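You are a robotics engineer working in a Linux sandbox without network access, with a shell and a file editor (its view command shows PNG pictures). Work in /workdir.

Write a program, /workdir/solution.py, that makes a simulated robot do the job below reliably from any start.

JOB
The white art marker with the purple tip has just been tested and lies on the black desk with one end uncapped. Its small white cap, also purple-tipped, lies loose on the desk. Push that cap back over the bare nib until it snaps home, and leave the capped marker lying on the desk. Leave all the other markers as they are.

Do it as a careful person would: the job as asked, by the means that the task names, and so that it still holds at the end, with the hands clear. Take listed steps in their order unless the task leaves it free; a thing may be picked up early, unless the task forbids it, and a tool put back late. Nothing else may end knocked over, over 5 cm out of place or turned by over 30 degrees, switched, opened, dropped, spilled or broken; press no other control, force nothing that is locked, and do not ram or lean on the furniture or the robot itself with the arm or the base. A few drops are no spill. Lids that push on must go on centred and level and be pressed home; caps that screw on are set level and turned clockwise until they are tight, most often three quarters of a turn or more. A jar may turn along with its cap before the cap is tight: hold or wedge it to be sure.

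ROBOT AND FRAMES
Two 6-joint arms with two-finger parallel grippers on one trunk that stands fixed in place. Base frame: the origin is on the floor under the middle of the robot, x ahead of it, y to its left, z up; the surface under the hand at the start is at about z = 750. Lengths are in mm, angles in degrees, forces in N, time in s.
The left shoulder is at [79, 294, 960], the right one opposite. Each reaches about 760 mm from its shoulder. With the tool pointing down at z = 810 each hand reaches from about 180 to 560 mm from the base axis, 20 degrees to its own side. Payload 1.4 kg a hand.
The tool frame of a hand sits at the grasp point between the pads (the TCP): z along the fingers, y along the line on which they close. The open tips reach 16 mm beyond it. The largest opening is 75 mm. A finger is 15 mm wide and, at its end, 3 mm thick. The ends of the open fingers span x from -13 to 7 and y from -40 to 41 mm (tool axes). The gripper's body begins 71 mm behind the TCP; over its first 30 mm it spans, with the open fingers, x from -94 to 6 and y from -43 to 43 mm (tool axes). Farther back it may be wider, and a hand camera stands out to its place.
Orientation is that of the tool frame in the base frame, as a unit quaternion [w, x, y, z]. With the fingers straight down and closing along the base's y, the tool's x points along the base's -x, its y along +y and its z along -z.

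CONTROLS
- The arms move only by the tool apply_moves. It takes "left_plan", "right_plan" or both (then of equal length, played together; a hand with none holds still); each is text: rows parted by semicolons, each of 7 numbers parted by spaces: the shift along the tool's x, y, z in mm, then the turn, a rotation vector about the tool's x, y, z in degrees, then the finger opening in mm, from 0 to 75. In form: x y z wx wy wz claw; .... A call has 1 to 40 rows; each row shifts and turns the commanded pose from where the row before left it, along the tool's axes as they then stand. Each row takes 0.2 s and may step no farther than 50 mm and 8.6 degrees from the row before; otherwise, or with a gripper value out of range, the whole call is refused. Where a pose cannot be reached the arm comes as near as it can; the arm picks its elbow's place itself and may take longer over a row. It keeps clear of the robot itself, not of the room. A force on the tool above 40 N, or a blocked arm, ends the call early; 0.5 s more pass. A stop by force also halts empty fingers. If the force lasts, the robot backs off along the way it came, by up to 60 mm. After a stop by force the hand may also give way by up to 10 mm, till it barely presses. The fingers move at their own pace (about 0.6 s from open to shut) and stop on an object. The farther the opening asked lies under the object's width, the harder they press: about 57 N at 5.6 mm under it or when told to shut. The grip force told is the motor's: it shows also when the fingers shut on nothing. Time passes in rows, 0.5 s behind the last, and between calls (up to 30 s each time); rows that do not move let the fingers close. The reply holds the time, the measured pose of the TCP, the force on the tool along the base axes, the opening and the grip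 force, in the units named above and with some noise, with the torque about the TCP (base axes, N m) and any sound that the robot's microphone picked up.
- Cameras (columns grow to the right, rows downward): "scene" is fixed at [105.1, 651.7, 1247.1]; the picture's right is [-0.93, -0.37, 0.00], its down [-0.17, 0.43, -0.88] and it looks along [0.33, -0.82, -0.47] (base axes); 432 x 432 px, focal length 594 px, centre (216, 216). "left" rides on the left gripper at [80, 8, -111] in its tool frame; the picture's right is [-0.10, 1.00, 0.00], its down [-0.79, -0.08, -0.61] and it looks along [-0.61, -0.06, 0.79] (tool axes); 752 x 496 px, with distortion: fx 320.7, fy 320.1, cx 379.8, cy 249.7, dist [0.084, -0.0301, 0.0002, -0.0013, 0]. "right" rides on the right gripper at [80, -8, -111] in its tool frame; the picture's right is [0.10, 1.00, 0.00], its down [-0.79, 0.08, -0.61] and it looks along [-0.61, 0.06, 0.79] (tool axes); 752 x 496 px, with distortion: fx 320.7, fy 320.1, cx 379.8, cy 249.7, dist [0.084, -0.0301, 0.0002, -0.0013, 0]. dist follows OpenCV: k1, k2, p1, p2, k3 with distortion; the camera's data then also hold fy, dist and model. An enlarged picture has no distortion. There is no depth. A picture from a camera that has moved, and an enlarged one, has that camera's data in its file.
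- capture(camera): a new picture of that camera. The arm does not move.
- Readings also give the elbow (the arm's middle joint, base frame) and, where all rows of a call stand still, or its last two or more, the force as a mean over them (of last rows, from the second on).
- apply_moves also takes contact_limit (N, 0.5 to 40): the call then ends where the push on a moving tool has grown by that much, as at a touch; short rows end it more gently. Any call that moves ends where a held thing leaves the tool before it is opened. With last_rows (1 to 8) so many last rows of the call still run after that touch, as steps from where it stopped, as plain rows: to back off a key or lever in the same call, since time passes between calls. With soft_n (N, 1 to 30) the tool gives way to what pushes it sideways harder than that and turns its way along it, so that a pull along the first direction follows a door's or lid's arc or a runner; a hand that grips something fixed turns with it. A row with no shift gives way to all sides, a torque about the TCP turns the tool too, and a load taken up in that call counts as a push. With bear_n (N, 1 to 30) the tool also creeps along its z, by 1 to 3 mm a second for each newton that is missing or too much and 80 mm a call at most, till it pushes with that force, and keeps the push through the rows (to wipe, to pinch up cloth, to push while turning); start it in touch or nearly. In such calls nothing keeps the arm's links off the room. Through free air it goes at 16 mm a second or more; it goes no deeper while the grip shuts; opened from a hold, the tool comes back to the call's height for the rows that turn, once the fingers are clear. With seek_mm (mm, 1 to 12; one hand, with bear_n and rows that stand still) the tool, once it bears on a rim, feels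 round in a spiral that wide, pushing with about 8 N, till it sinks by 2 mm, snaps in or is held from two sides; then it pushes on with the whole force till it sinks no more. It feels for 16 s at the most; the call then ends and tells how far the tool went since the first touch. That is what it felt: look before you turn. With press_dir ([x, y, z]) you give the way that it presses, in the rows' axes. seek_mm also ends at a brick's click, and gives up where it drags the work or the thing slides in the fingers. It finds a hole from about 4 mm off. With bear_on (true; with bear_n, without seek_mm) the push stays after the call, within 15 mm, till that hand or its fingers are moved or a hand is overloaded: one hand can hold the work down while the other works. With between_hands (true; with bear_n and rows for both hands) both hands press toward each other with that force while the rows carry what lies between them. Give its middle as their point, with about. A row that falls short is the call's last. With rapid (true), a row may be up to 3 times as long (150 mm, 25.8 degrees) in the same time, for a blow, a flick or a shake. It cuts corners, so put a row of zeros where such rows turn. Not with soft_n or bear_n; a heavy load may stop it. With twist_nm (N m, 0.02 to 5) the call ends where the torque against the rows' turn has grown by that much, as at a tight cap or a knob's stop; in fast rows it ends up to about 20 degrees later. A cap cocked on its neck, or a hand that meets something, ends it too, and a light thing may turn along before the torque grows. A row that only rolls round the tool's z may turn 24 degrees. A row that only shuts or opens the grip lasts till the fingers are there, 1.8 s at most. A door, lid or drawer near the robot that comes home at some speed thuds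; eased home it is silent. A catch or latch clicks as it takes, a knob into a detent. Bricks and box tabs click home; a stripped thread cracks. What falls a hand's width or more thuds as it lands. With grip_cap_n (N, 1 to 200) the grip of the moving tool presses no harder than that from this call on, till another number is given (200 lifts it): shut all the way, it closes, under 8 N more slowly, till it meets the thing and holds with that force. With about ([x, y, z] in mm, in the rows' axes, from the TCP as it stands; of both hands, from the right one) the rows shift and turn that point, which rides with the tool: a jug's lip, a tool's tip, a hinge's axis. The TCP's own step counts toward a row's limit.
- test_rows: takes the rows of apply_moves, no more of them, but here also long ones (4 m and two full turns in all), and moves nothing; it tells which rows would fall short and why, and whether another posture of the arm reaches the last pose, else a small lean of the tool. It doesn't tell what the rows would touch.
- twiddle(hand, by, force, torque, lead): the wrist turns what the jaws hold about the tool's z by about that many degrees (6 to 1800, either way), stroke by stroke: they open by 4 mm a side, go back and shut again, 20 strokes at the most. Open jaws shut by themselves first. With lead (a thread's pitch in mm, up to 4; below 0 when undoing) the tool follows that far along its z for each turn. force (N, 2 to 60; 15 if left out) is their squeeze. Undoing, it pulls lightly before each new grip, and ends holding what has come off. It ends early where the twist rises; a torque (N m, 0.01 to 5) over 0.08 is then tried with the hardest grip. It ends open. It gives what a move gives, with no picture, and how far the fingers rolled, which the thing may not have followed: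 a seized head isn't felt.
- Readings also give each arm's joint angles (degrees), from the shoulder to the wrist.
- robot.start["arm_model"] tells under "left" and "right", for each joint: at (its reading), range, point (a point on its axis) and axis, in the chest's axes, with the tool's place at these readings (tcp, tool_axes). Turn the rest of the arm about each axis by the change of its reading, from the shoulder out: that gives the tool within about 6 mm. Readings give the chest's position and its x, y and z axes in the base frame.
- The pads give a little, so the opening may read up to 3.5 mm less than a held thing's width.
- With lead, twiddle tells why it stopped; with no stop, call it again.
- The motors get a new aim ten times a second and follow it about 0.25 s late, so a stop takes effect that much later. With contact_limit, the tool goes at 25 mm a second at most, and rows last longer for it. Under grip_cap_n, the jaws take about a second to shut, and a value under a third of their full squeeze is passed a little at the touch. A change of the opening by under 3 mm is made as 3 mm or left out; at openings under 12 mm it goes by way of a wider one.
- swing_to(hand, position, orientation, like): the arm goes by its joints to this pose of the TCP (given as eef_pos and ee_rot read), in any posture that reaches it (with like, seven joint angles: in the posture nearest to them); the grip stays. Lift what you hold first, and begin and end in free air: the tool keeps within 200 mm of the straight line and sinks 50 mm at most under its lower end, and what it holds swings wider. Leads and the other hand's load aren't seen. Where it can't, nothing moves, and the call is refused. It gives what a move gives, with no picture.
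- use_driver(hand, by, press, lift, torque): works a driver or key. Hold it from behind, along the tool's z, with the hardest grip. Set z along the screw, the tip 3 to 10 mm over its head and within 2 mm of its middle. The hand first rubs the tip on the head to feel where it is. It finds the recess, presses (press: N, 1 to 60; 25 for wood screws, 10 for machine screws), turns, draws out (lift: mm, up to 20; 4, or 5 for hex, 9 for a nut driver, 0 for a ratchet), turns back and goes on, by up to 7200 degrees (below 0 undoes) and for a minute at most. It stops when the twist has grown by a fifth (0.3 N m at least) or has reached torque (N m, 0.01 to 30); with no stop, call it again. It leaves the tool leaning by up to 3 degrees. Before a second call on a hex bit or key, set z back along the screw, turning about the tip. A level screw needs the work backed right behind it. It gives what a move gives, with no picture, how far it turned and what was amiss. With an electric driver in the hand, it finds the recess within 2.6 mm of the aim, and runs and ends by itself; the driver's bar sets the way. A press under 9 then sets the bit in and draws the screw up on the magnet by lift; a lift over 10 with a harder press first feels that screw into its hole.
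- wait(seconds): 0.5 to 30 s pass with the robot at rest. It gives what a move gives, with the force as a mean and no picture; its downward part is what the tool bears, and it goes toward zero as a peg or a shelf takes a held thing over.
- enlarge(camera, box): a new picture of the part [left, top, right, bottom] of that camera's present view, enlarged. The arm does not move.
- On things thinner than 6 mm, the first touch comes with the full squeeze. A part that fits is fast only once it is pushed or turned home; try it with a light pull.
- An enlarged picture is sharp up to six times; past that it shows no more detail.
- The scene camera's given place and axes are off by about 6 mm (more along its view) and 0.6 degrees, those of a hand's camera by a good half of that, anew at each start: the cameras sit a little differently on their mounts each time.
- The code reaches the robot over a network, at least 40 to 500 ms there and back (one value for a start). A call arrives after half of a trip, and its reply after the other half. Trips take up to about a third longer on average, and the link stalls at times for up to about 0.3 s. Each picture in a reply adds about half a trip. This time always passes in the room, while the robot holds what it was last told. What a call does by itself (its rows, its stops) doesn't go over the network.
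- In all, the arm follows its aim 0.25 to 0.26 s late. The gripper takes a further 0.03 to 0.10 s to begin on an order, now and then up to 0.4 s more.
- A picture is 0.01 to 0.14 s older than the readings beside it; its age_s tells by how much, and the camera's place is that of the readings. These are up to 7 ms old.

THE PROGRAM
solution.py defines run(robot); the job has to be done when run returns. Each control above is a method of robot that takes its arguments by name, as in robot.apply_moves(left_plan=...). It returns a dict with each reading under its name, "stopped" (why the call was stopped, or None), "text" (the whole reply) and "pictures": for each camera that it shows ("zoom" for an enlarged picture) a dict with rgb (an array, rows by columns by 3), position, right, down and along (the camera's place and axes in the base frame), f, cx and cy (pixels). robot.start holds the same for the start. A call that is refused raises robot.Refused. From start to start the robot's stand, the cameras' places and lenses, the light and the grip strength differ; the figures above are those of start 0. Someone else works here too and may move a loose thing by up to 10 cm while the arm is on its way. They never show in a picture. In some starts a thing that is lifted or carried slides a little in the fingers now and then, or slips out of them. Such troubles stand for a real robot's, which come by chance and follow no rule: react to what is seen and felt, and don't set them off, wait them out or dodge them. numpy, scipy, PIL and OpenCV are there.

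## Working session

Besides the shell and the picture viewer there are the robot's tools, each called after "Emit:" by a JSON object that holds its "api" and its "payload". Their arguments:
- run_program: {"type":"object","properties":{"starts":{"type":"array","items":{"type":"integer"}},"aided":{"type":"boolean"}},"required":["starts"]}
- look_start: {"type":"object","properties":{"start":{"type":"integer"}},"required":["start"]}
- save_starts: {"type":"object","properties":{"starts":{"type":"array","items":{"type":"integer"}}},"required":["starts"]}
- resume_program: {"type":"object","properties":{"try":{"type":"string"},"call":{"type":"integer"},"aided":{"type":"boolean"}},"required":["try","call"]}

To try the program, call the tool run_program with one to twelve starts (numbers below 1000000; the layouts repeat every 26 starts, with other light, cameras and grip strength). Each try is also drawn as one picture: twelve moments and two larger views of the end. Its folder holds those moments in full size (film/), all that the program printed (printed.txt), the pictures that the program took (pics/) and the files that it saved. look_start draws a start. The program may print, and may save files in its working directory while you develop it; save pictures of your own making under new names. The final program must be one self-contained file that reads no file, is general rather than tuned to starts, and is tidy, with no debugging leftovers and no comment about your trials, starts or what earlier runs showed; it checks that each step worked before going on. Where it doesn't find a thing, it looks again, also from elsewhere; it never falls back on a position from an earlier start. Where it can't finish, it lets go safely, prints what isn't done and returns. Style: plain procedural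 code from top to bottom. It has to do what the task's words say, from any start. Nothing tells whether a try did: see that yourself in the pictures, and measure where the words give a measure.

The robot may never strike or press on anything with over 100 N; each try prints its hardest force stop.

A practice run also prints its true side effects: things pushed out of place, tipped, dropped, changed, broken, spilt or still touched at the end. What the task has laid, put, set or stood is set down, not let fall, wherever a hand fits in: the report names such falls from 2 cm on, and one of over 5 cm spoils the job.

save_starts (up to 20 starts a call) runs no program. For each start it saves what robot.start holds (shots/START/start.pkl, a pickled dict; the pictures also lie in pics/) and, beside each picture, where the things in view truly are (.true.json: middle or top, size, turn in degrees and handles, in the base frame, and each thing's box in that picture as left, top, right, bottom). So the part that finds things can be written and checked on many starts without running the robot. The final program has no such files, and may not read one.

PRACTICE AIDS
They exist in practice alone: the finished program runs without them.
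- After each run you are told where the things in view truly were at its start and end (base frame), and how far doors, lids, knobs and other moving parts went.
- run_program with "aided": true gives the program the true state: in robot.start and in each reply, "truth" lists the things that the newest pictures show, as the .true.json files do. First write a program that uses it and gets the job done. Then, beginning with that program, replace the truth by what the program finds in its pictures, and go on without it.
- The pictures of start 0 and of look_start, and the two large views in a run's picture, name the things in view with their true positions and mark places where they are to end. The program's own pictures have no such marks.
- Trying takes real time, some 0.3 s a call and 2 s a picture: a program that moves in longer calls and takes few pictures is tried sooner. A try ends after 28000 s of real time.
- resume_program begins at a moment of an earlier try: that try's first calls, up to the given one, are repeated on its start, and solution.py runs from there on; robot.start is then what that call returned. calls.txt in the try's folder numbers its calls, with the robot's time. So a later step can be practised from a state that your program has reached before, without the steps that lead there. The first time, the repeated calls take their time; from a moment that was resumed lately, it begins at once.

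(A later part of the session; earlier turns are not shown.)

View /tmp/m_scene_0.png

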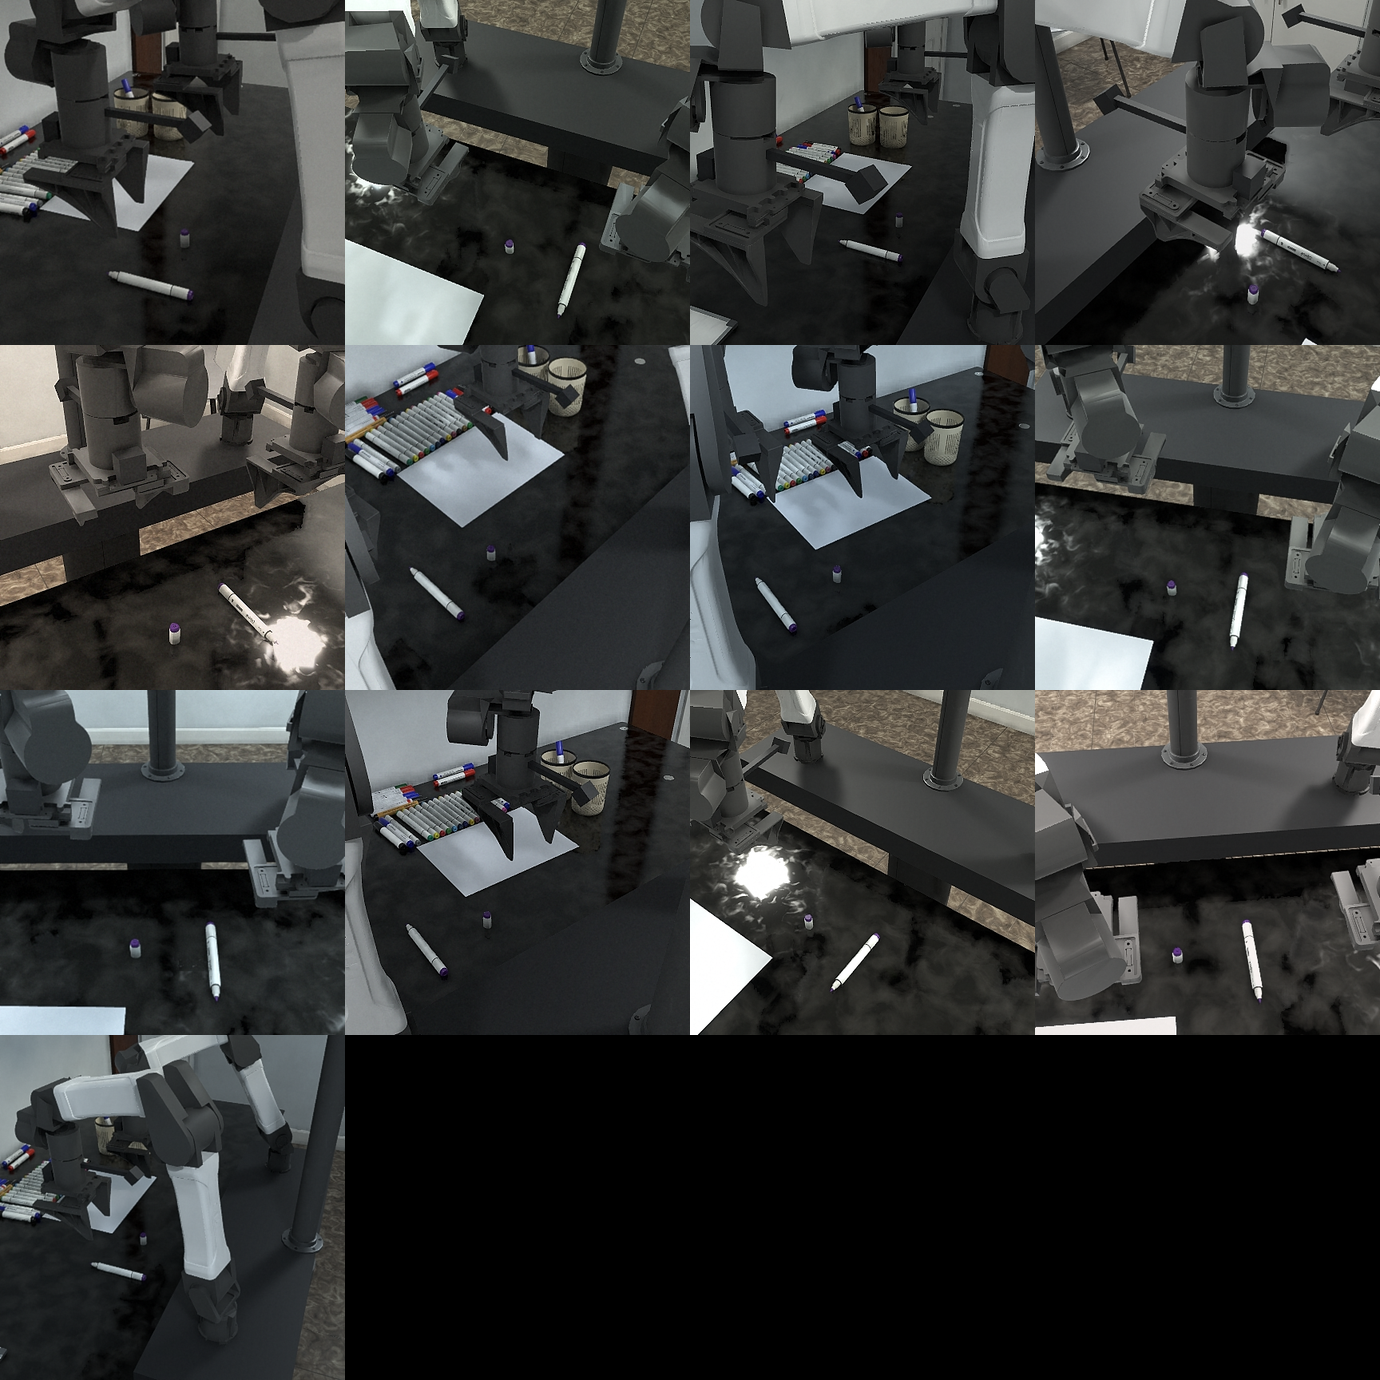

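View /tmp/m_left_0.png

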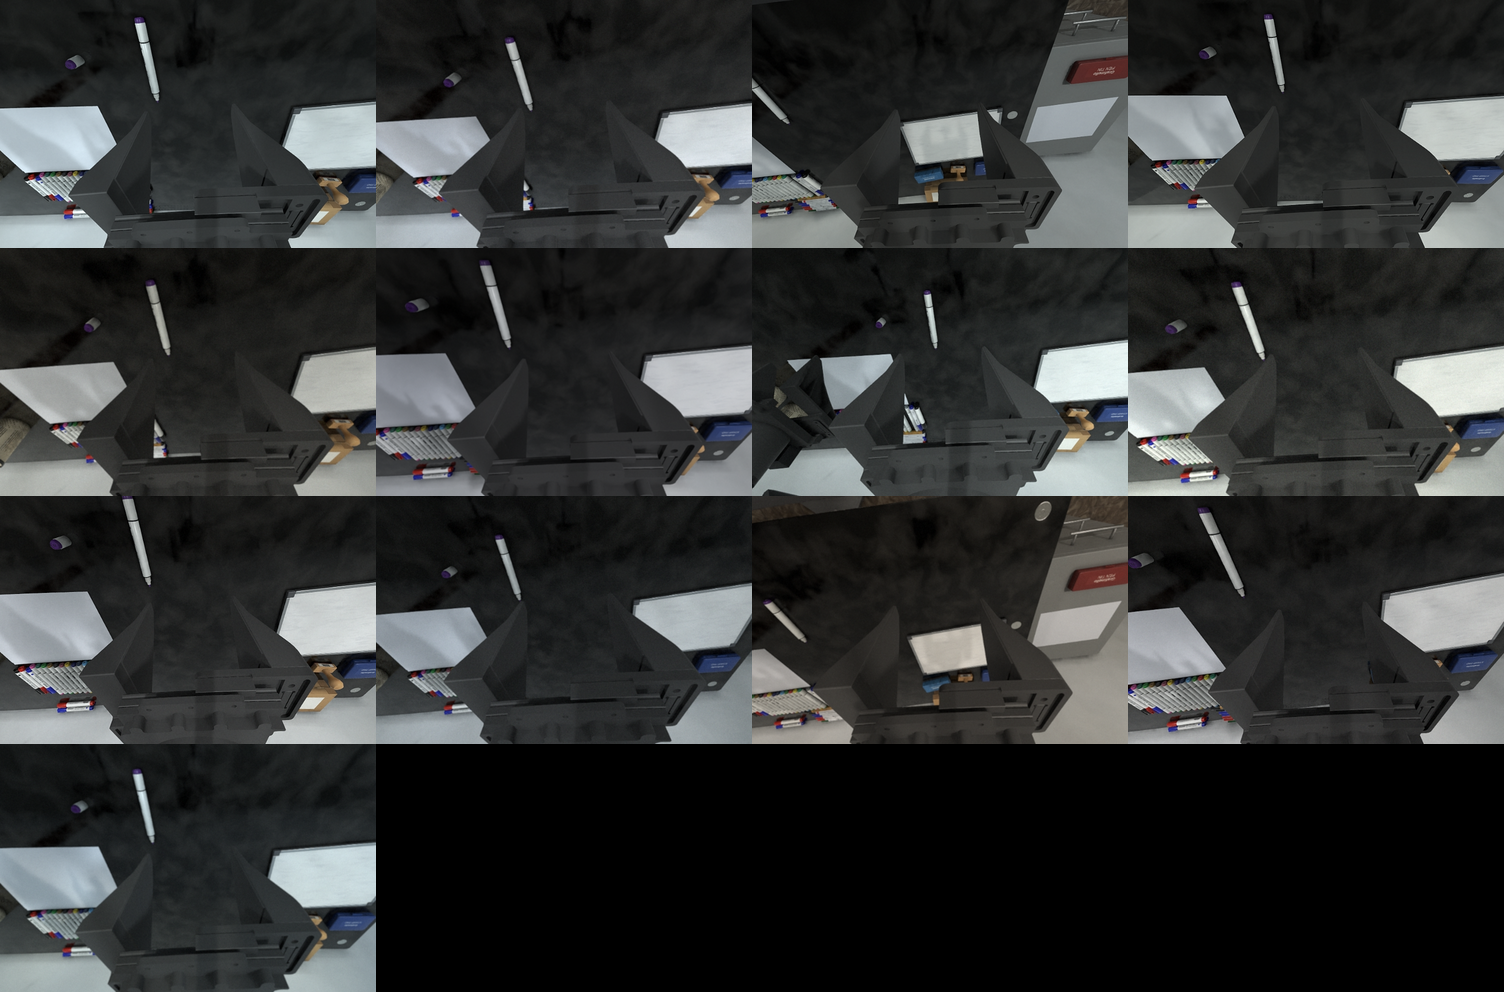

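View /tmp/m_right_1.png

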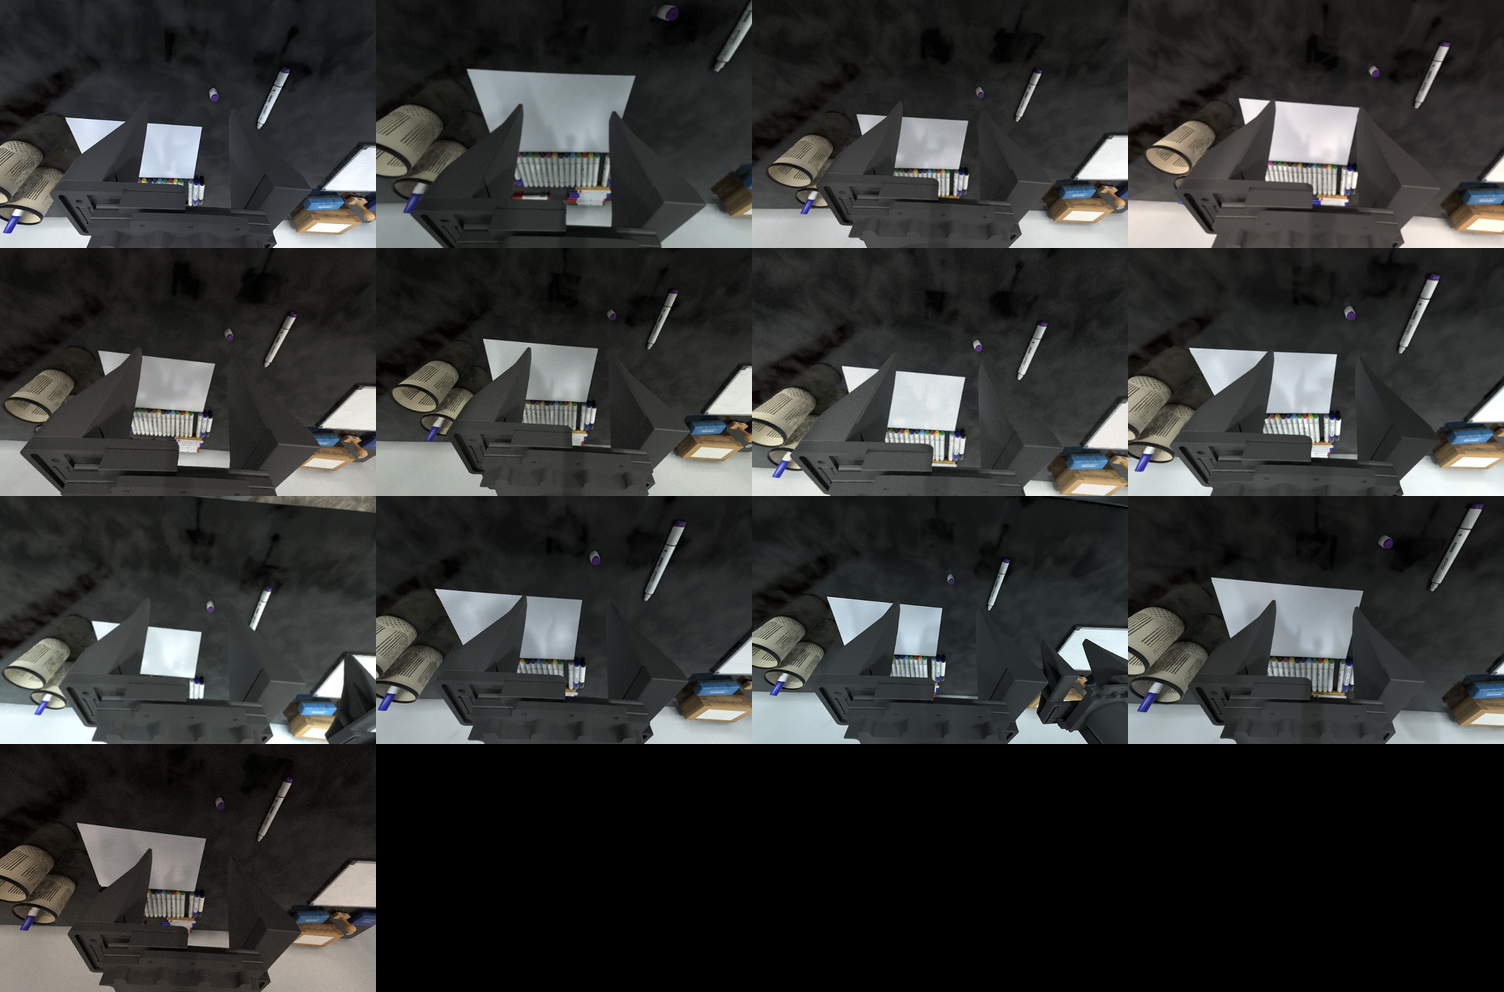

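```bash
mkdir -p /workdir/dev; cd /workdir; cat > dev/base.py <<'E'
import numpy as np, pickle, time
from scipy.spatial.transform import Rotation as Rot
from PIL import Image
np.set_printoptions(precision=2, suppress=True, linewidth=160)
DOWN=np.diag([-1.,1,-1])
def pose(r,h):
    w,x,y,z=r[h+'_ee_rot']
    return np.array(r[h+'_eef_pos'],float),Rot.from_quat([x,y,z,w]).as_matrix()
def rows_between(p,R,p2,R2,claw,step=30,turn=7,n=None):
    rv=Rot.from_matrix(R.T@R2).as_rotvec()
    if n is None: n=int(max(1,np.ceil(np.linalg.norm(p2-p)/step),np.ceil(np.degrees(np.linalg.norm(rv))/turn)))
    out=[]
    for i in range(n):
        Ri=R@Rot.from_rotvec(rv*i/n).as_matrix()
        out.append([*(Ri.T@(p2-p)/n),*np.degrees(rv/n),claw])
    return out
def txt(rows): return '; '.join(' '.join('%.3f'%v for v in r) for r in rows)
def project(pic,P):
    d=np.asarray(P,float)-pic['position']
    z=d@pic['along']; x=d@pic['right']/z; y=d@pic['down']/z
    if 'dist' in pic:
        k1,k2,p1,p2,k3=pic['dist']; r2=x*x+y*y; s=1+k1*r2+k2*r2*r2+k3*r2**3
        x,y=x*s+2*p1*x*y+p2*(r2+2*x*x),y*s+p1*(r2+2*y*y)+2*p2*x*y
    return np.stack([pic['cx']+pic['f']*x,pic['cy']+pic.get('fy',pic['f'])*y],-1)
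def show(r,h,tag=''):
    p,R=pose(r,h)
    print(tag,h,'t=%.1f'%r['clock'],p,'rv',np.degrees(Rot.from_matrix(R@DOWN.T).as_rotvec()),'F',r[h+'_wrist_force'],'op',r[h+'_opening'],r[h+'_grasp_force'],'J',r[h+'_joint angles'],r['stopped'])
def truth(r,name,near=None):
    L=[t for t in r['truth'] if t['name']==name] if isinstance(r['truth'],list) else [t for t in r['truth']['things'] if t['name']==name]
    return L
E
cat > dev/e1.py <<'E'
def run(robot):
    r=robot.start
    print([k for k in r]); print(r['truth'] if 'truth' in r else None)
    print([m for m in dir(robot) if not m.startswith('_')])
    show(r,'left'); show(r,'right')
    for i in range(2):
        r=robot.apply_moves(left_plan='0 0 0 0 0 0 75',right_plan='0 0 0 0 0 0 75')
        show(r,'left'); show(r,'right')
    print(r['text']); print(list(r['pictures']))
    p,R=pose(robot.start,'left'); q,Q=pose(robot.start,'right')
    r=robot.apply_moves(right_plan=txt(rows_between(q,Q,np.array([350,-150,900.]),DOWN,75)))
    show(r,'right'); print(list(r['pictures']))
    p2=np.array([430,130,800.])
    r=robot.apply_moves(left_plan=txt(rows_between(p,R,p2,DOWN,75)))
    show(r,'left')
    r=robot.wait(seconds=1); show(r,'left')
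    r=robot.capture(camera='left'); pic=r['pictures']['left']
    c=project(pic,[405,130,757.])
    r=robot.enlarge(camera='left',box=[int(c[0]-60),int(c[1]-60),int(c[0]+60),int(c[1]+60)])
    print(r['text']); print({k:(v if k!='rgb' else v.shape) for k,v in r['pictures']['zoom'].items()})
    r=robot.enlarge(camera='left',box=[int(c[0]-150),0,int(c[0]+150),300])
    print({k:(v if k!='rgb' else v.shape) for k,v in r['pictures']['zoom'].items()})
    r=robot.apply_moves(left_plan=txt(rows_between(p2,DOWN,np.array([330,250,900.]),DOWN,75)))
    r=robot.apply_moves(right_plan=txt(rows_between(np.array([350,-150,900.]),DOWN,np.array([330,10,830.]),DOWN,75)))
    show(r,'right')
    r=robot.capture(camera='right'); pic=r['pictures']['right']
    c=project(pic,[330,10,765.])
    r=robot.enlarge(camera='right',box=[int(c[0]-50),int(c[1]-50),int(c[0]+50),int(c[1]+50)])
    pic=robot.start['pictures']['scene']; c=project(pic,[400,130,757.])
    r=robot.enlarge(camera='scene',box=[int(c[0]-36),int(c[1]-36),int(c[0]+36),int(c[1]+36)])
    print({k:(v if k!='rgb' else v.shape) for k,v in r['pictures']['zoom'].items()})
E
cat dev/base.py dev/e1.py > solution.py
```

```text
(no output)
```

Emit:
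{"api": "run_program", "payload": {"starts": [0], "aided": true}}

```text
start 0: the program ran to its end; ended at 15 s after 13 calls; force stops 0; side effects: none; picture: runs/003_start0/film.png
truly, at the start (base frame, mm): purple-tipped art marker middle [350.0, 130.0, 757.0], turned -90.0 degrees; chisel end cap middle [290.0, 130.0, 757.0], turned 90.0 degrees; fine end cap middle [330.0, 10.0, 765.0], turned -90.0 degrees; spare paper sheet middle [525.0, -150.0, 750.0], its own corners [[423.0, 0.0, 750.0], [418.0, -297.0, 750.0], [628.0, -301.0, 750.0], [633.0, -4.0, 750.0]], 100% lying open; paper sheet middle [528.0, -148.0, 750.0], its own corners [[423.0, 0.0, 750.0], [424.0, -297.0, 752.0], [633.0, -296.0, 752.0], [633.0, 1.0, 750.0]], 100% lying open; chisel end cap middle [649.0, -6.0, 757.0], turned 94.0 degrees; chisel end cap middle [650.0, -38.0, 757.0], turned 94.0 degrees; chisel end cap middle [650.0, -54.0, 757.0], turned 94.0 degrees; chisel end cap middle [650.0, -70.0, 757.0], turned 94.0 degrees; chisel end cap middle [651.0, -86.0, 757.0], turned 93.0 degrees; black-capped Inkwold whiteboard marker middle [696.0, 33.0, 758.0], turned -86.0 degrees; chisel end cap middle [651.0, -102.0, 757.0], turned 92.0 degrees; chisel end cap middle [651.0, -118.0, 757.0], turned 92.0 degrees; chisel end cap middle [654.0, -134.0, 757.0], turned 92.0 degrees; navy-capped Dolmiska whiteboard marker middle [698.0, 15.0, 758.0], turned -86.0 degrees; chisel end cap middle [651.0, -150.0, 757.0], turned 92.0 degrees
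truly, at the end (base frame, mm): purple-tipped art marker middle [350.0, 130.0, 757.0], turned -90.0 degrees; fine end cap middle [330.0, 10.0, 765.0], turned -90.0 degrees; chisel end cap middle [290.0, 130.0, 757.0], turned 90.0 degrees; spare paper sheet middle [525.0, -150.0, 750.0], its own corners [[423.0, 0.0, 750.0], [418.0, -297.0, 750.0], [628.0, -301.0, 750.0], [633.0, -4.0, 750.0]], 100% lying open; paper sheet middle [528.0, -148.0, 750.0], its own corners [[423.0, 0.0, 750.0], [424.0, -297.0, 752.0], [633.0, -296.0, 752.0], [633.0, 1.0, 750.0]], 100% lying open; chisel end cap middle [651.0, -102.0, 757.0], turned 92.0 degrees; chisel end cap middle [651.0, -118.0, 757.0], turned 92.0 degrees; chisel end cap middle [654.0, -134.0, 757.0], turned 92.0 degrees; chisel end cap middle [651.0, -150.0, 757.0], turned 92.0 degrees; chisel end cap middle [653.0, -166.0, 757.0], turned 92.0 degrees; black-capped Inkwold whiteboard marker middle [696.0, 33.0, 758.0], turned -86.0 degrees; navy-capped Dolmiska whiteboard marker middle [698.0, 15.0, 758.0], turned -86.0 degrees; chisel end cap middle [652.0, -182.0, 757.0], turned 91.0 degrees; chisel end cap middle [651.0, -198.0, 757.0], turned 91.0 degrees; chisel end cap middle [650.0, -214.0, 757.0], turned 91.0 degrees; grey-tipped art marker middle [709.0, -1.0, 757.0], turned -86.0 degrees
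78.6, 78.9, 90.2, 46.5] None
 left t=1.9 [336.6 205.2 936.9] rv [-0.23 -0.11 -0.11] F [-1.4, 0.4, 0.3] op 75.0 0.0 J [16.4, 14.1, 0.0, 98.4, 67.3, 89.8, 16.3] None
 right t=1.9 [273.  -29.7 978.7] rv [ 0.23 -0.57  0.  ] F [0.3, -0.2, -0.7] op 75.0 0.1 J [46.5, 21.9, 0.0, 78.6, 78.9, 90.2, 46.5] None
clock: 1.9
left_eef_pos: [336.6, 205.2, 936.9]
left_ee_rot: [0.001, 0.001, 1.0, -0.002]
left_wrist_force: [-1.4, 0.4, 0.3]
left_mean force: [-0.06, -0.04, 0.27]
left_ft_torque: [0.0, 0.0, 0.04]
left_opening: 75.0
left_grasp_force: 0.0
left_joint angles: [16.4, 14.1, 0.0, 98.4, 67.3, 89.8, 16.3]
left_elbow: [141.0, 275.9, 1216.2]
right_eef_pos: [273.0, -29.7, 978.7]
right_ee_rot: [0.005, 0.0, 1.0, 0.002]
right_wrist_force: [0.3, -0.2, -0.7]
right_mean force: [-0.02, 0.24, 0.08]
right_ft_torque: [-0.02, -0.01, 0.0]
right_opening: 75.0
right_grasp_force: 0.1
right_joint angles: [46.5, 21.9, 0.0, 78.6, 78.9, 90.2, 46.5]
right_elbow: [141.1, -213.9, 1205.0]
left joints allow a turn about the tool's z of: [140.0, -100.0]
right joints allow a turn about the tool's z of: [70.0, -170.0]
chest position: [-0.2, 0.0, 960.0]
chest axes: [[1.0, 0.0, 0.0], [0.0, 1.0, 0.0], [0.0, 0.0, 1.0]]
[]
 right t=3.9 [ 351.9 -150.7  904. ] rv [ 0.23 -0.92  0.  ] F [-4.7, -1.1, 0.3] op 75.0 0.0 J [24.0, 22.0, 0.0, 95.6, 61.5, 90.2, 24.0] None
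[]
 left t=6.1 [428.1 131.1 803.7] rv [-0.34 -0.11 -0.23] F [-8.4, 3.5, 0.9] op 75.0 0.0 J [22.2, 46.6, 0.0, 79.9, 53.3, 89.8, 22.0] None
 left t=7.9 [428.2 131.  803.8] rv [-0.34 -0.23 -0.23] F [-4.2, 2.7, 0.1] op 75.0 0.0 J [22.2, 46.6, 0.0, 79.9, 53.3, 89.8, 22.0] None
4.23 times; it has an f, cx and cy of its own
{'position': array([347.4, 139.6, 914.4]), 'right': array([ 0.1 ,  0.99, -0.01]), 'down': array([ 0.79, -0.08,  0.61]), 'along': array([ 0.61, -0.07, -0.79]), 'f': 1357.7, 'cx': 400.0, 'cy': 677.3, 'age_s': 0.046, 'rgb': (497, 752, 3)}
{'position': array([347.5, 139.5, 914.4]), 'right': array([ 0.1 ,  0.99, -0.01]), 'down': array([ 0.79, -0.08,  0.61]), 'along': array([ 0.61, -0.07, -0.79]), 'f': 547.0, 'cx': 384.9, 'cy': 411.3, 'age_s': 0.032, 'rgb': (497, 752, 3)}
 right t=13.5 [328.9   5.3 831.7] rv [ 0.34 -0.34  0.11] F [-3.7, -4.3, 0.7] op 75.0 0.1 J [44.2, 42.1, 0.0, 80.9, 56.5, 89.9, 44.1] None
{'position': array([ 105.1,  651.7, 1247.1]), 'right': array([-0.93, -0.37,  0.  ]), 'down': array([-0.17,  0.43, -0.88]), 'along': array([ 0.33, -0.82, -0.47]), 'f': 3560.7, 'cx': 606.0, 'cy': -516.0, 'age_s': 0.095, 'rgb': (432, 432, 3)}
```

```bash
cd /workdir; ls -R runs/003_start0; cat runs/003_start0/calls.txt | cut -c1-200; head -c 1500 runs/003_start0/printed.txt
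```

```text
runs/003_start0:
calls.txt
film
film.png
pics
printed.txt
solution.py

runs/003_start0/film:
00_0s.png
01_0s.png
02_6s.png
03_6s.png
04_6s.png
05_6s.png
06_11s.png
07_11s.png
08_11s.png
09_11s.png
10_15s.png
11_15s.png

runs/003_start0/pics:
000_left.json
000_left.png
000_right.json
000_right.png
000_scene.json
000_scene.png
007_left.json
007_left.png
008_zoom.json
008_zoom.png
009_zoom.json
009_zoom.png
013_right.json
013_right.png
014_zoom.json
014_zoom.png
015_zoom.json
015_zoom.png
1 0.9 s apply_moves
2 1.9 s apply_moves
3 3.9 s apply_moves
4 6.1 s apply_moves
5 7.9 s wait
6 8.2 s capture
7 8.7 s enlarge
8 9.1 s enlarge
9 11.5 s apply_moves
10 13.5 s apply_moves
11 13.8 s capture
12 14.2 s enlarge
13 14.7 s enlarge
['stopped', 'text', 'clock', 'left_eef_pos', 'left_ee_rot', 'left_wrist_force', 'left_ft_torque', 'left_opening', 'left_grasp_force', 'left_joint angles', 'left_elbow', 'right_eef_pos', 'right_ee_rot', 'right_wrist_force', 'right_ft_torque', 'right_opening', 'right_grasp_force', 'right_joint angles', 'right_elbow', 'chest position', 'chest axes', 'truth', 'pictures', 'arm_model']
[{'name': 'purple-tipped art marker', 'centre': [350.0, 130.0, 757.0], 'size': [15.0, 14.0, 134.0], 'yaw': -90.0, 'tilt': 90, 'foot_top_z': [750.0, 764.0]}, {'name': 'chisel end cap', 'centre': [290.0, 130.0, 757.0], 'size': [15.0, 14.0, 31.0], 'yaw': 90.0, 'tilt': 90, 'foot_top_z': [750.0, 764.0]}, {'name': 'fine end cap', 'centre': [330.0, 10.0, 765.0], 'size': [15.0, 14.0, 31.0], 'yaw': -90.0, 'tilt': 0, 'foot_top_z': [750.0, 781.0]}, {'name': 'spare paper sheet', 'centre': [525.0, -150.0, 750.0], 'corners': [[628.0, -301.0, 750.0], [633.0, -4.0, 750.0], [423.0, 0.0, 750.0], [418.0, -297.0, 750.0]], 'top_z': 750.0, 'own_corners': [[423.0, 0.0, 750.0], [418.0, -297.0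, 750.0], [628.0, -301.0, 750.0], [633.0, -4.0, 750.0]], 'lies_open': 1.0}, {'name': 'paper sheet', 'centre': [528.0, -148.0, 750.0], 'corners': [[633.0, -296.0, 752.0], [633.0, 1.0, 750.0], [423.0, 0.0, 750.0], [424.0, -297.0, 752.0]], 'top_z': 752.0, 'own_corners': [[423.0, 0.0, 750.0], [424.0, -297.0, 752.0], [633.0, -296.0, 752.0], [633.0, 1.0, 750.0]], 'lies_open': 1.0}, {'name': 'chisel end cap', 'centre': [649.0, -6.0, 757.0], 's
```

```bash
cd /workdir; cat > dev/mont.py <<'E'
import sys
from PIL import Image, ImageDraw
out,cols,w=sys.argv[1],int(sys.argv[2]),int(sys.argv[3])
fs=sys.argv[4:]
ims=[Image.open(f).convert('RGB') for f in fs]
h=int(w*497/752)
rows=(len(ims)+cols-1)//cols
M=Image.new('RGB',(w*cols,h*rows),(0,0,60))
for i,(f,im) in enumerate(zip(fs,ims)):
    s=min(w/im.width,h/im.height)
    im=im.resize((int(im.width*s),int(im.height*s)),Image.LANCZOS)
    ImageDraw.Draw(im).text((2,2),'/'.join(f.split('/')[-3::2])[-36:],fill=(255,255,0))
    M.paste(im,((i%cols)*w,(i//cols)*h))
M.save(out)
E
cd runs/003_start0/pics; python3 /workdir/dev/mont.py /tmp/a.png 2 752 008_zoom.png 009_zoom.png 014_zoom.png 015_zoom.png
```

```text
(no output)
```

View /tmp/a.png

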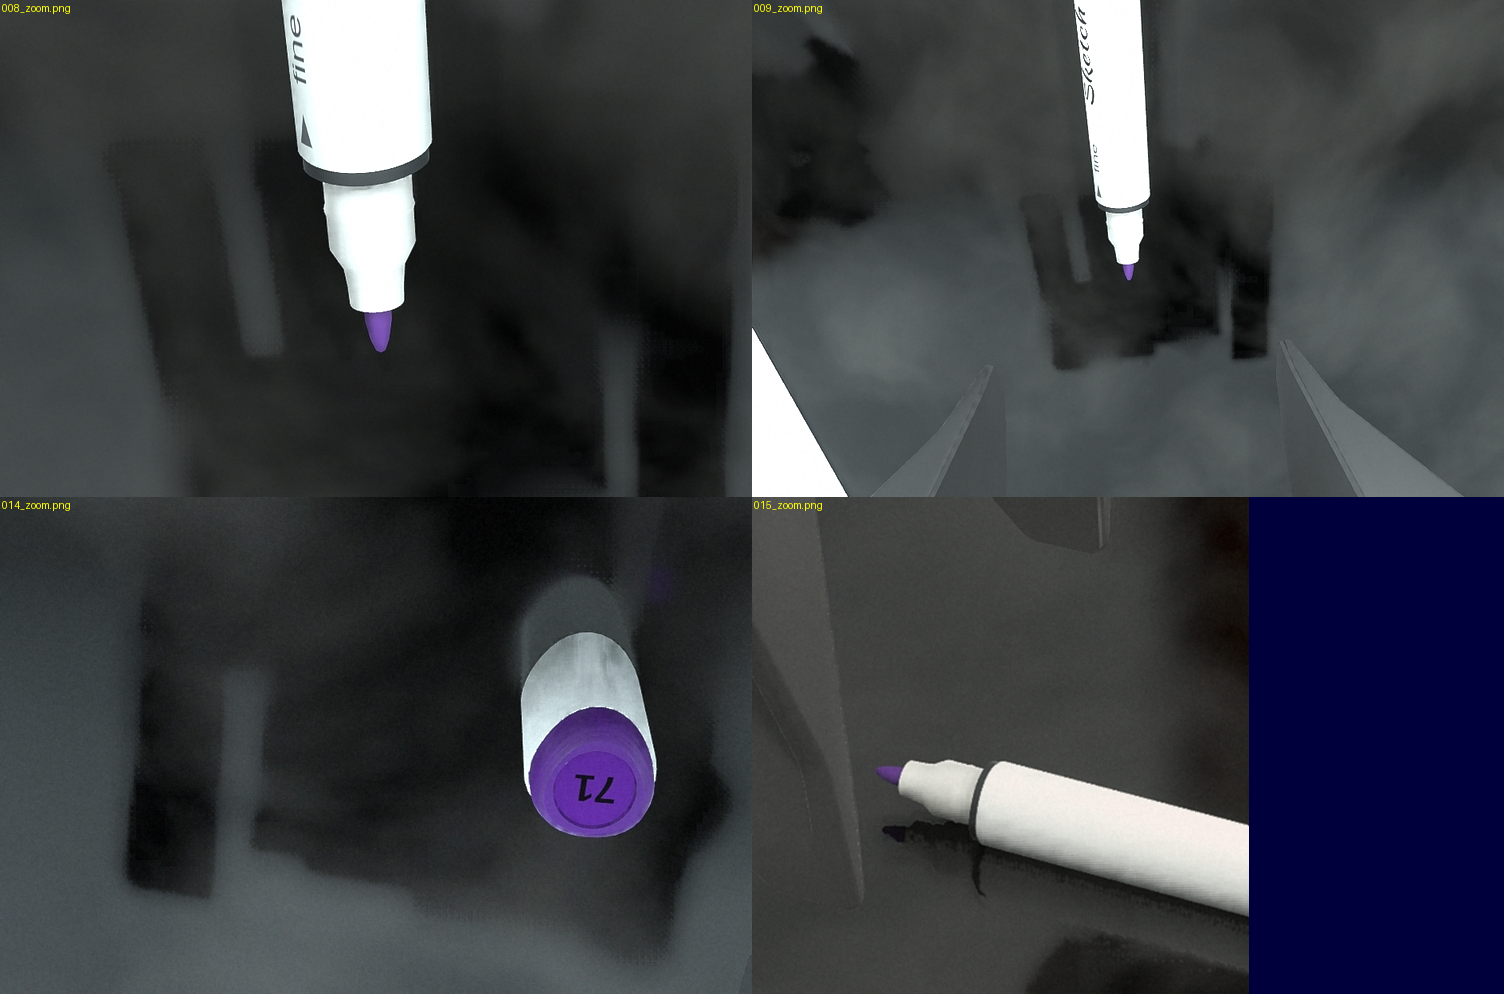

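```bash
cd /workdir; cat > dev/e2.py <<'E'
def run(robot):
    r=robot.start
    log=[]
    cmd={h:pose(r,h) for h in ('left','right')}
    def go(h,p,R,claw=0,step=30,still=0,**kw):
        rows=rows_between(*cmd[h],np.array(p,float),R,claw,step=step)+[[0,0,0,0,0,0,claw]]*still
        r=robot.apply_moves(**{h+'_plan':txt(rows)},**kw)
        cmd[h]=(np.array(p,float),R)
        log.append((h,cmd[h],{k:v for k,v in r.items() if k!='pictures'}))
        show(r,h,str(np.array(p)))
        return r
    go('right',[350,-200,950],DOWN)
    for R,xy in ((DOWN,[330,260]),(Rot.from_euler('y',-30,degrees=True).as_matrix()@DOWN,[380,260]),(Rot.from_euler('x',-35,degrees=True).as_matrix()@DOWN,[330,230])):
        go('left',xy+[830],R)
        for z in (790,775,765,760,755,750,745,740,735,730):
            r=go('left',xy+[z],R,step=10,still=3)
            if r['stopped'] or r['left_wrist_force'][2]>22: break
        if r['stopped']: print(r['text']); cmd['left']=pose(r,'left')
        go('left',xy+[830],R,still=3)
    go('left',[330,230,850],DOWN,still=3)
    for ax in range(3):
        for d in (2,4,6,8,10,8,6,4,2,0,-2,-4):
            p=np.array([330,230,850.]); p[ax]+=d
            go('left',p,DOWN,still=2)
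    print(r['text'])
    pickle.dump((robot.start['arm_model'],log),open('log.pkl','wb'))
E
cat dev/base.py dev/e2.py > solution.py
```

```text
(no output)
```

Emit:
{"api": "run_program", "payload": {"starts": [1]}}

```text
start 1: the program ran to its end; ended at 112 s after 70 calls; force stops 0; side effects: none; picture: runs/004_start1/film.png
truly, at the start (base frame, mm): purple-tipped art marker middle [400.0, 80.0, 757.0], turned -90.0 degrees; chisel end cap middle [340.0, 80.0, 757.0], turned 90.0 degrees; fine end cap middle [380.0, -40.0, 765.0], turned -90.0 degrees; spare paper sheet middle [575.0, -201.0, 750.0], its own corners [[473.0, -50.0, 750.0], [468.0, -347.0, 750.0], [678.0, -351.0, 750.0], [683.0, -54.0, 750.0]], 100% lying open; paper sheet middle [578.0, -198.0, 750.0], its own corners [[473.0, -50.0, 750.0], [473.0, -347.0, 752.0], [683.0, -346.0, 752.0], [683.0, -49.0, 750.0]], 100% lying open; chisel end cap middle [701.0, -168.0, 757.0], turned 92.0 degrees; chisel end cap middle [701.0, -152.0, 757.0], turned 92.0 degrees; chisel end cap middle [701.0, -136.0, 757.0], turned 93.0 degrees; chisel end cap middle [701.0, -200.0, 757.0], turned 92.0 degrees; chisel end cap middle [700.0, -120.0, 757.0], turned 94.0 degrees; chisel end cap middle [704.0, -184.0, 757.0], turned 92.0 degrees; chisel end cap middle [702.0, -216.0, 757.0], turned 92.0 degrees; chisel end cap middle [700.0, -104.0, 757.0], turned 94.0 degrees; chisel end cap middle [702.0, -232.0, 757.0], turned 91.0 degrees; chisel end cap middle [700.0, -88.0, 757.0], turned 94.0 degrees; chisel end cap middle [701.0, -248.0, 757.0], turned 91.0 degrees
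truly, at the end (base frame, mm): purple-tipped art marker middle [400.0, 80.0, 757.0], turned -90.0 degrees; chisel end cap middle [340.0, 80.0, 757.0], turned 90.0 degrees; fine end cap middle [380.0, -40.0, 765.0], turned -90.0 degrees; spare paper sheet middle [575.0, -201.0, 750.0], its own corners [[473.0, -50.0, 750.0], [468.0, -347.0, 750.0], [678.0, -351.0, 750.0], [683.0, -54.0, 750.0]], 100% lying open; paper sheet middle [578.0, -198.0, 750.0], its own corners [[473.0, -50.0, 750.0], [473.0, -347.0, 752.0], [683.0, -346.0, 752.0], [683.0, -49.0, 750.0]], 100% lying open; front pen pot middle [580.0, -478.0, 807.0], turned -55.0 degrees; chisel end cap middle [702.0, -232.0, 757.0], turned 91.0 degrees; chisel end cap middle [701.0, -248.0, 757.0], turned 91.0 degrees; chisel end cap middle [700.0, -264.0, 757.0], turned 91.0 degrees; small whiteboard middle [595.0, 512.0, 754.0], turned -87.0 degrees; chisel end cap middle [700.0, -280.0, 757.0], turned 91.0 degrees; chisel end cap middle [700.0, -296.0, 757.0], turned 91.0 degrees; chisel end cap middle [700.0, -88.0, 757.0], turned 94.0 degrees; chisel end cap middle [699.0, -56.0, 757.0], turned 94.0 degrees; back pen pot middle [677.0, -458.0, 807.0], turned -70.0 degrees; navy-capped Dolmiska whiteboard marker middle [678.0, -473.0, 816.0], turned -90.0 degrees
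] rv [-0.23  0.8   0.  ] F [-0.6, -0.3, -1.9] op 0.0 38.5 J [12.7, 17.9, 0.0, 114.8, 48.2, 89.7, 12.6] None
[330. 230. 856.] left t=98.8 [326.  229.3 851.3] rv [-0.11  1.03  0.  ] F [-0.6, -0.6, -2.3] op 0.0 38.7 J [12.7, 17.7, 0.0, 114.6, 48.6, 89.7, 12.6] None
[330. 230. 858.] left t=100.2 [326.7 228.9 853. ] rv [-0.11  1.03  0.  ] F [0.3, -1.5, -1.5] op 0.0 38.9 J [12.7, 17.7, 0.0, 114.2, 49.0, 89.7, 12.6] None
[330. 230. 860.] left t=101.6 [327.  229.6 855.4] rv [-0.11  1.03  0.  ] F [0.5, 0.0, -2.6] op 0.0 39.0 J [12.6, 17.5, 0.0, 113.9, 49.6, 89.7, 12.6] None
[330. 230. 858.] left t=103.0 [327.5 229.  855.4] rv [-0.23  0.8   0.  ] F [1.8, 0.0, -0.9] op 0.0 38.4 J [12.6, 17.5, 0.0, 113.9, 49.4, 89.7, 12.6] None
[330. 230. 856.] left t=104.5 [328.1 228.9 855. ] rv [-0.23  0.69  0.  ] F [1.4, -0.1, -0.9] op 0.0 38.6 J [12.7, 17.5, 0.0, 113.9, 49.2, 89.7, 12.6] None
[330. 230. 854.] left t=105.9 [329.4 228.6 854.1] rv [-0.34  0.34  0.  ] F [2.1, -1.1, 0.3] op 0.0 38.6 J [12.6, 17.5, 0.0, 114.1, 48.7, 89.7, 12.6] None
[330. 230. 852.] left t=107.3 [329.7 228.6 853.2] rv [-0.34  0.11  0.  ] F [0.9, -0.7, 0.8] op 0.0 38.9 J [12.7, 17.5, 0.0, 114.3, 48.3, 89.7, 12.6] None
[330. 230. 850.] left t=108.7 [330.3 228.6 852.6] rv [-0.34  0.    0.  ] F [0.9, -0.7, 2.1] op 0.0 39.0 J [12.6, 17.5, 0.0, 114.4, 48.0, 89.7, 12.6] None
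[330. 230. 848.] left t=110.2 [331.3 228.2 852. ] rv [-0.34 -0.34 -0.11] F [0.2, -0.5, 1.1] op 0.0 38.1 J [12.7, 17.5, 0.0, 114.5, 47.6, 89.7, 12.6] None
[330. 230. 846.] left t=111.6 [331.5 228.  849.7] rv [-0.34 -0.34 -0.11] F [1.0, -0.5, 1.3] op 0.0 38.6 J [12.7, 17.8, 0.0, 114.7, 47.1, 89.7, 12.6] None
clock: 55.8
left_eef_pos: [330.9, 230.1, 760.6]
left_ee_rot: [-0.009, -0.027, 0.944, -0.329]
left_wrist_force: [-3.4, 8.7, 21.7]
left_mean force: [-3.76, 9.18, 21.72]
left_ft_torque: [0.03, -0.1, -0.07]
left_opening: 0.0
left_grasp_force: 38.3
left_joint angles: [-6.5, 37.2, 0.0, 121.8, 26.0, 51.8, -4.9]
left_elbow: [238.0, 319.9, 1170.0]
right_eef_pos: [350.4, -197.1, 947.3]
right_ee_rot: [0.002, 0.002, 1.0, 0.001]
right_wrist_force: [2.7, 1.5, 0.1]
right_mean force: [1.83, 0.81, 0.05]
right_ft_torque: [0.04, -0.05, -0.04]
right_opening: 0.0
right_grasp_force: 37.1
right_joint angles: [17.1, 17.2, 0.0, 92.2, 70.5, 90.0, 17.2]
right_elbow: [154.0, -270.9, 1212.2]
left joints allow a turn about the tool's z of: [120.0, -130.0]
chest position: [-0.1, 0.0, 960.0]
chest axes: [[1.0, 0.0, 0.0003], [0.0, 1.0, -0.0001], [-0.0003, 0.0001, 1.0]]
```

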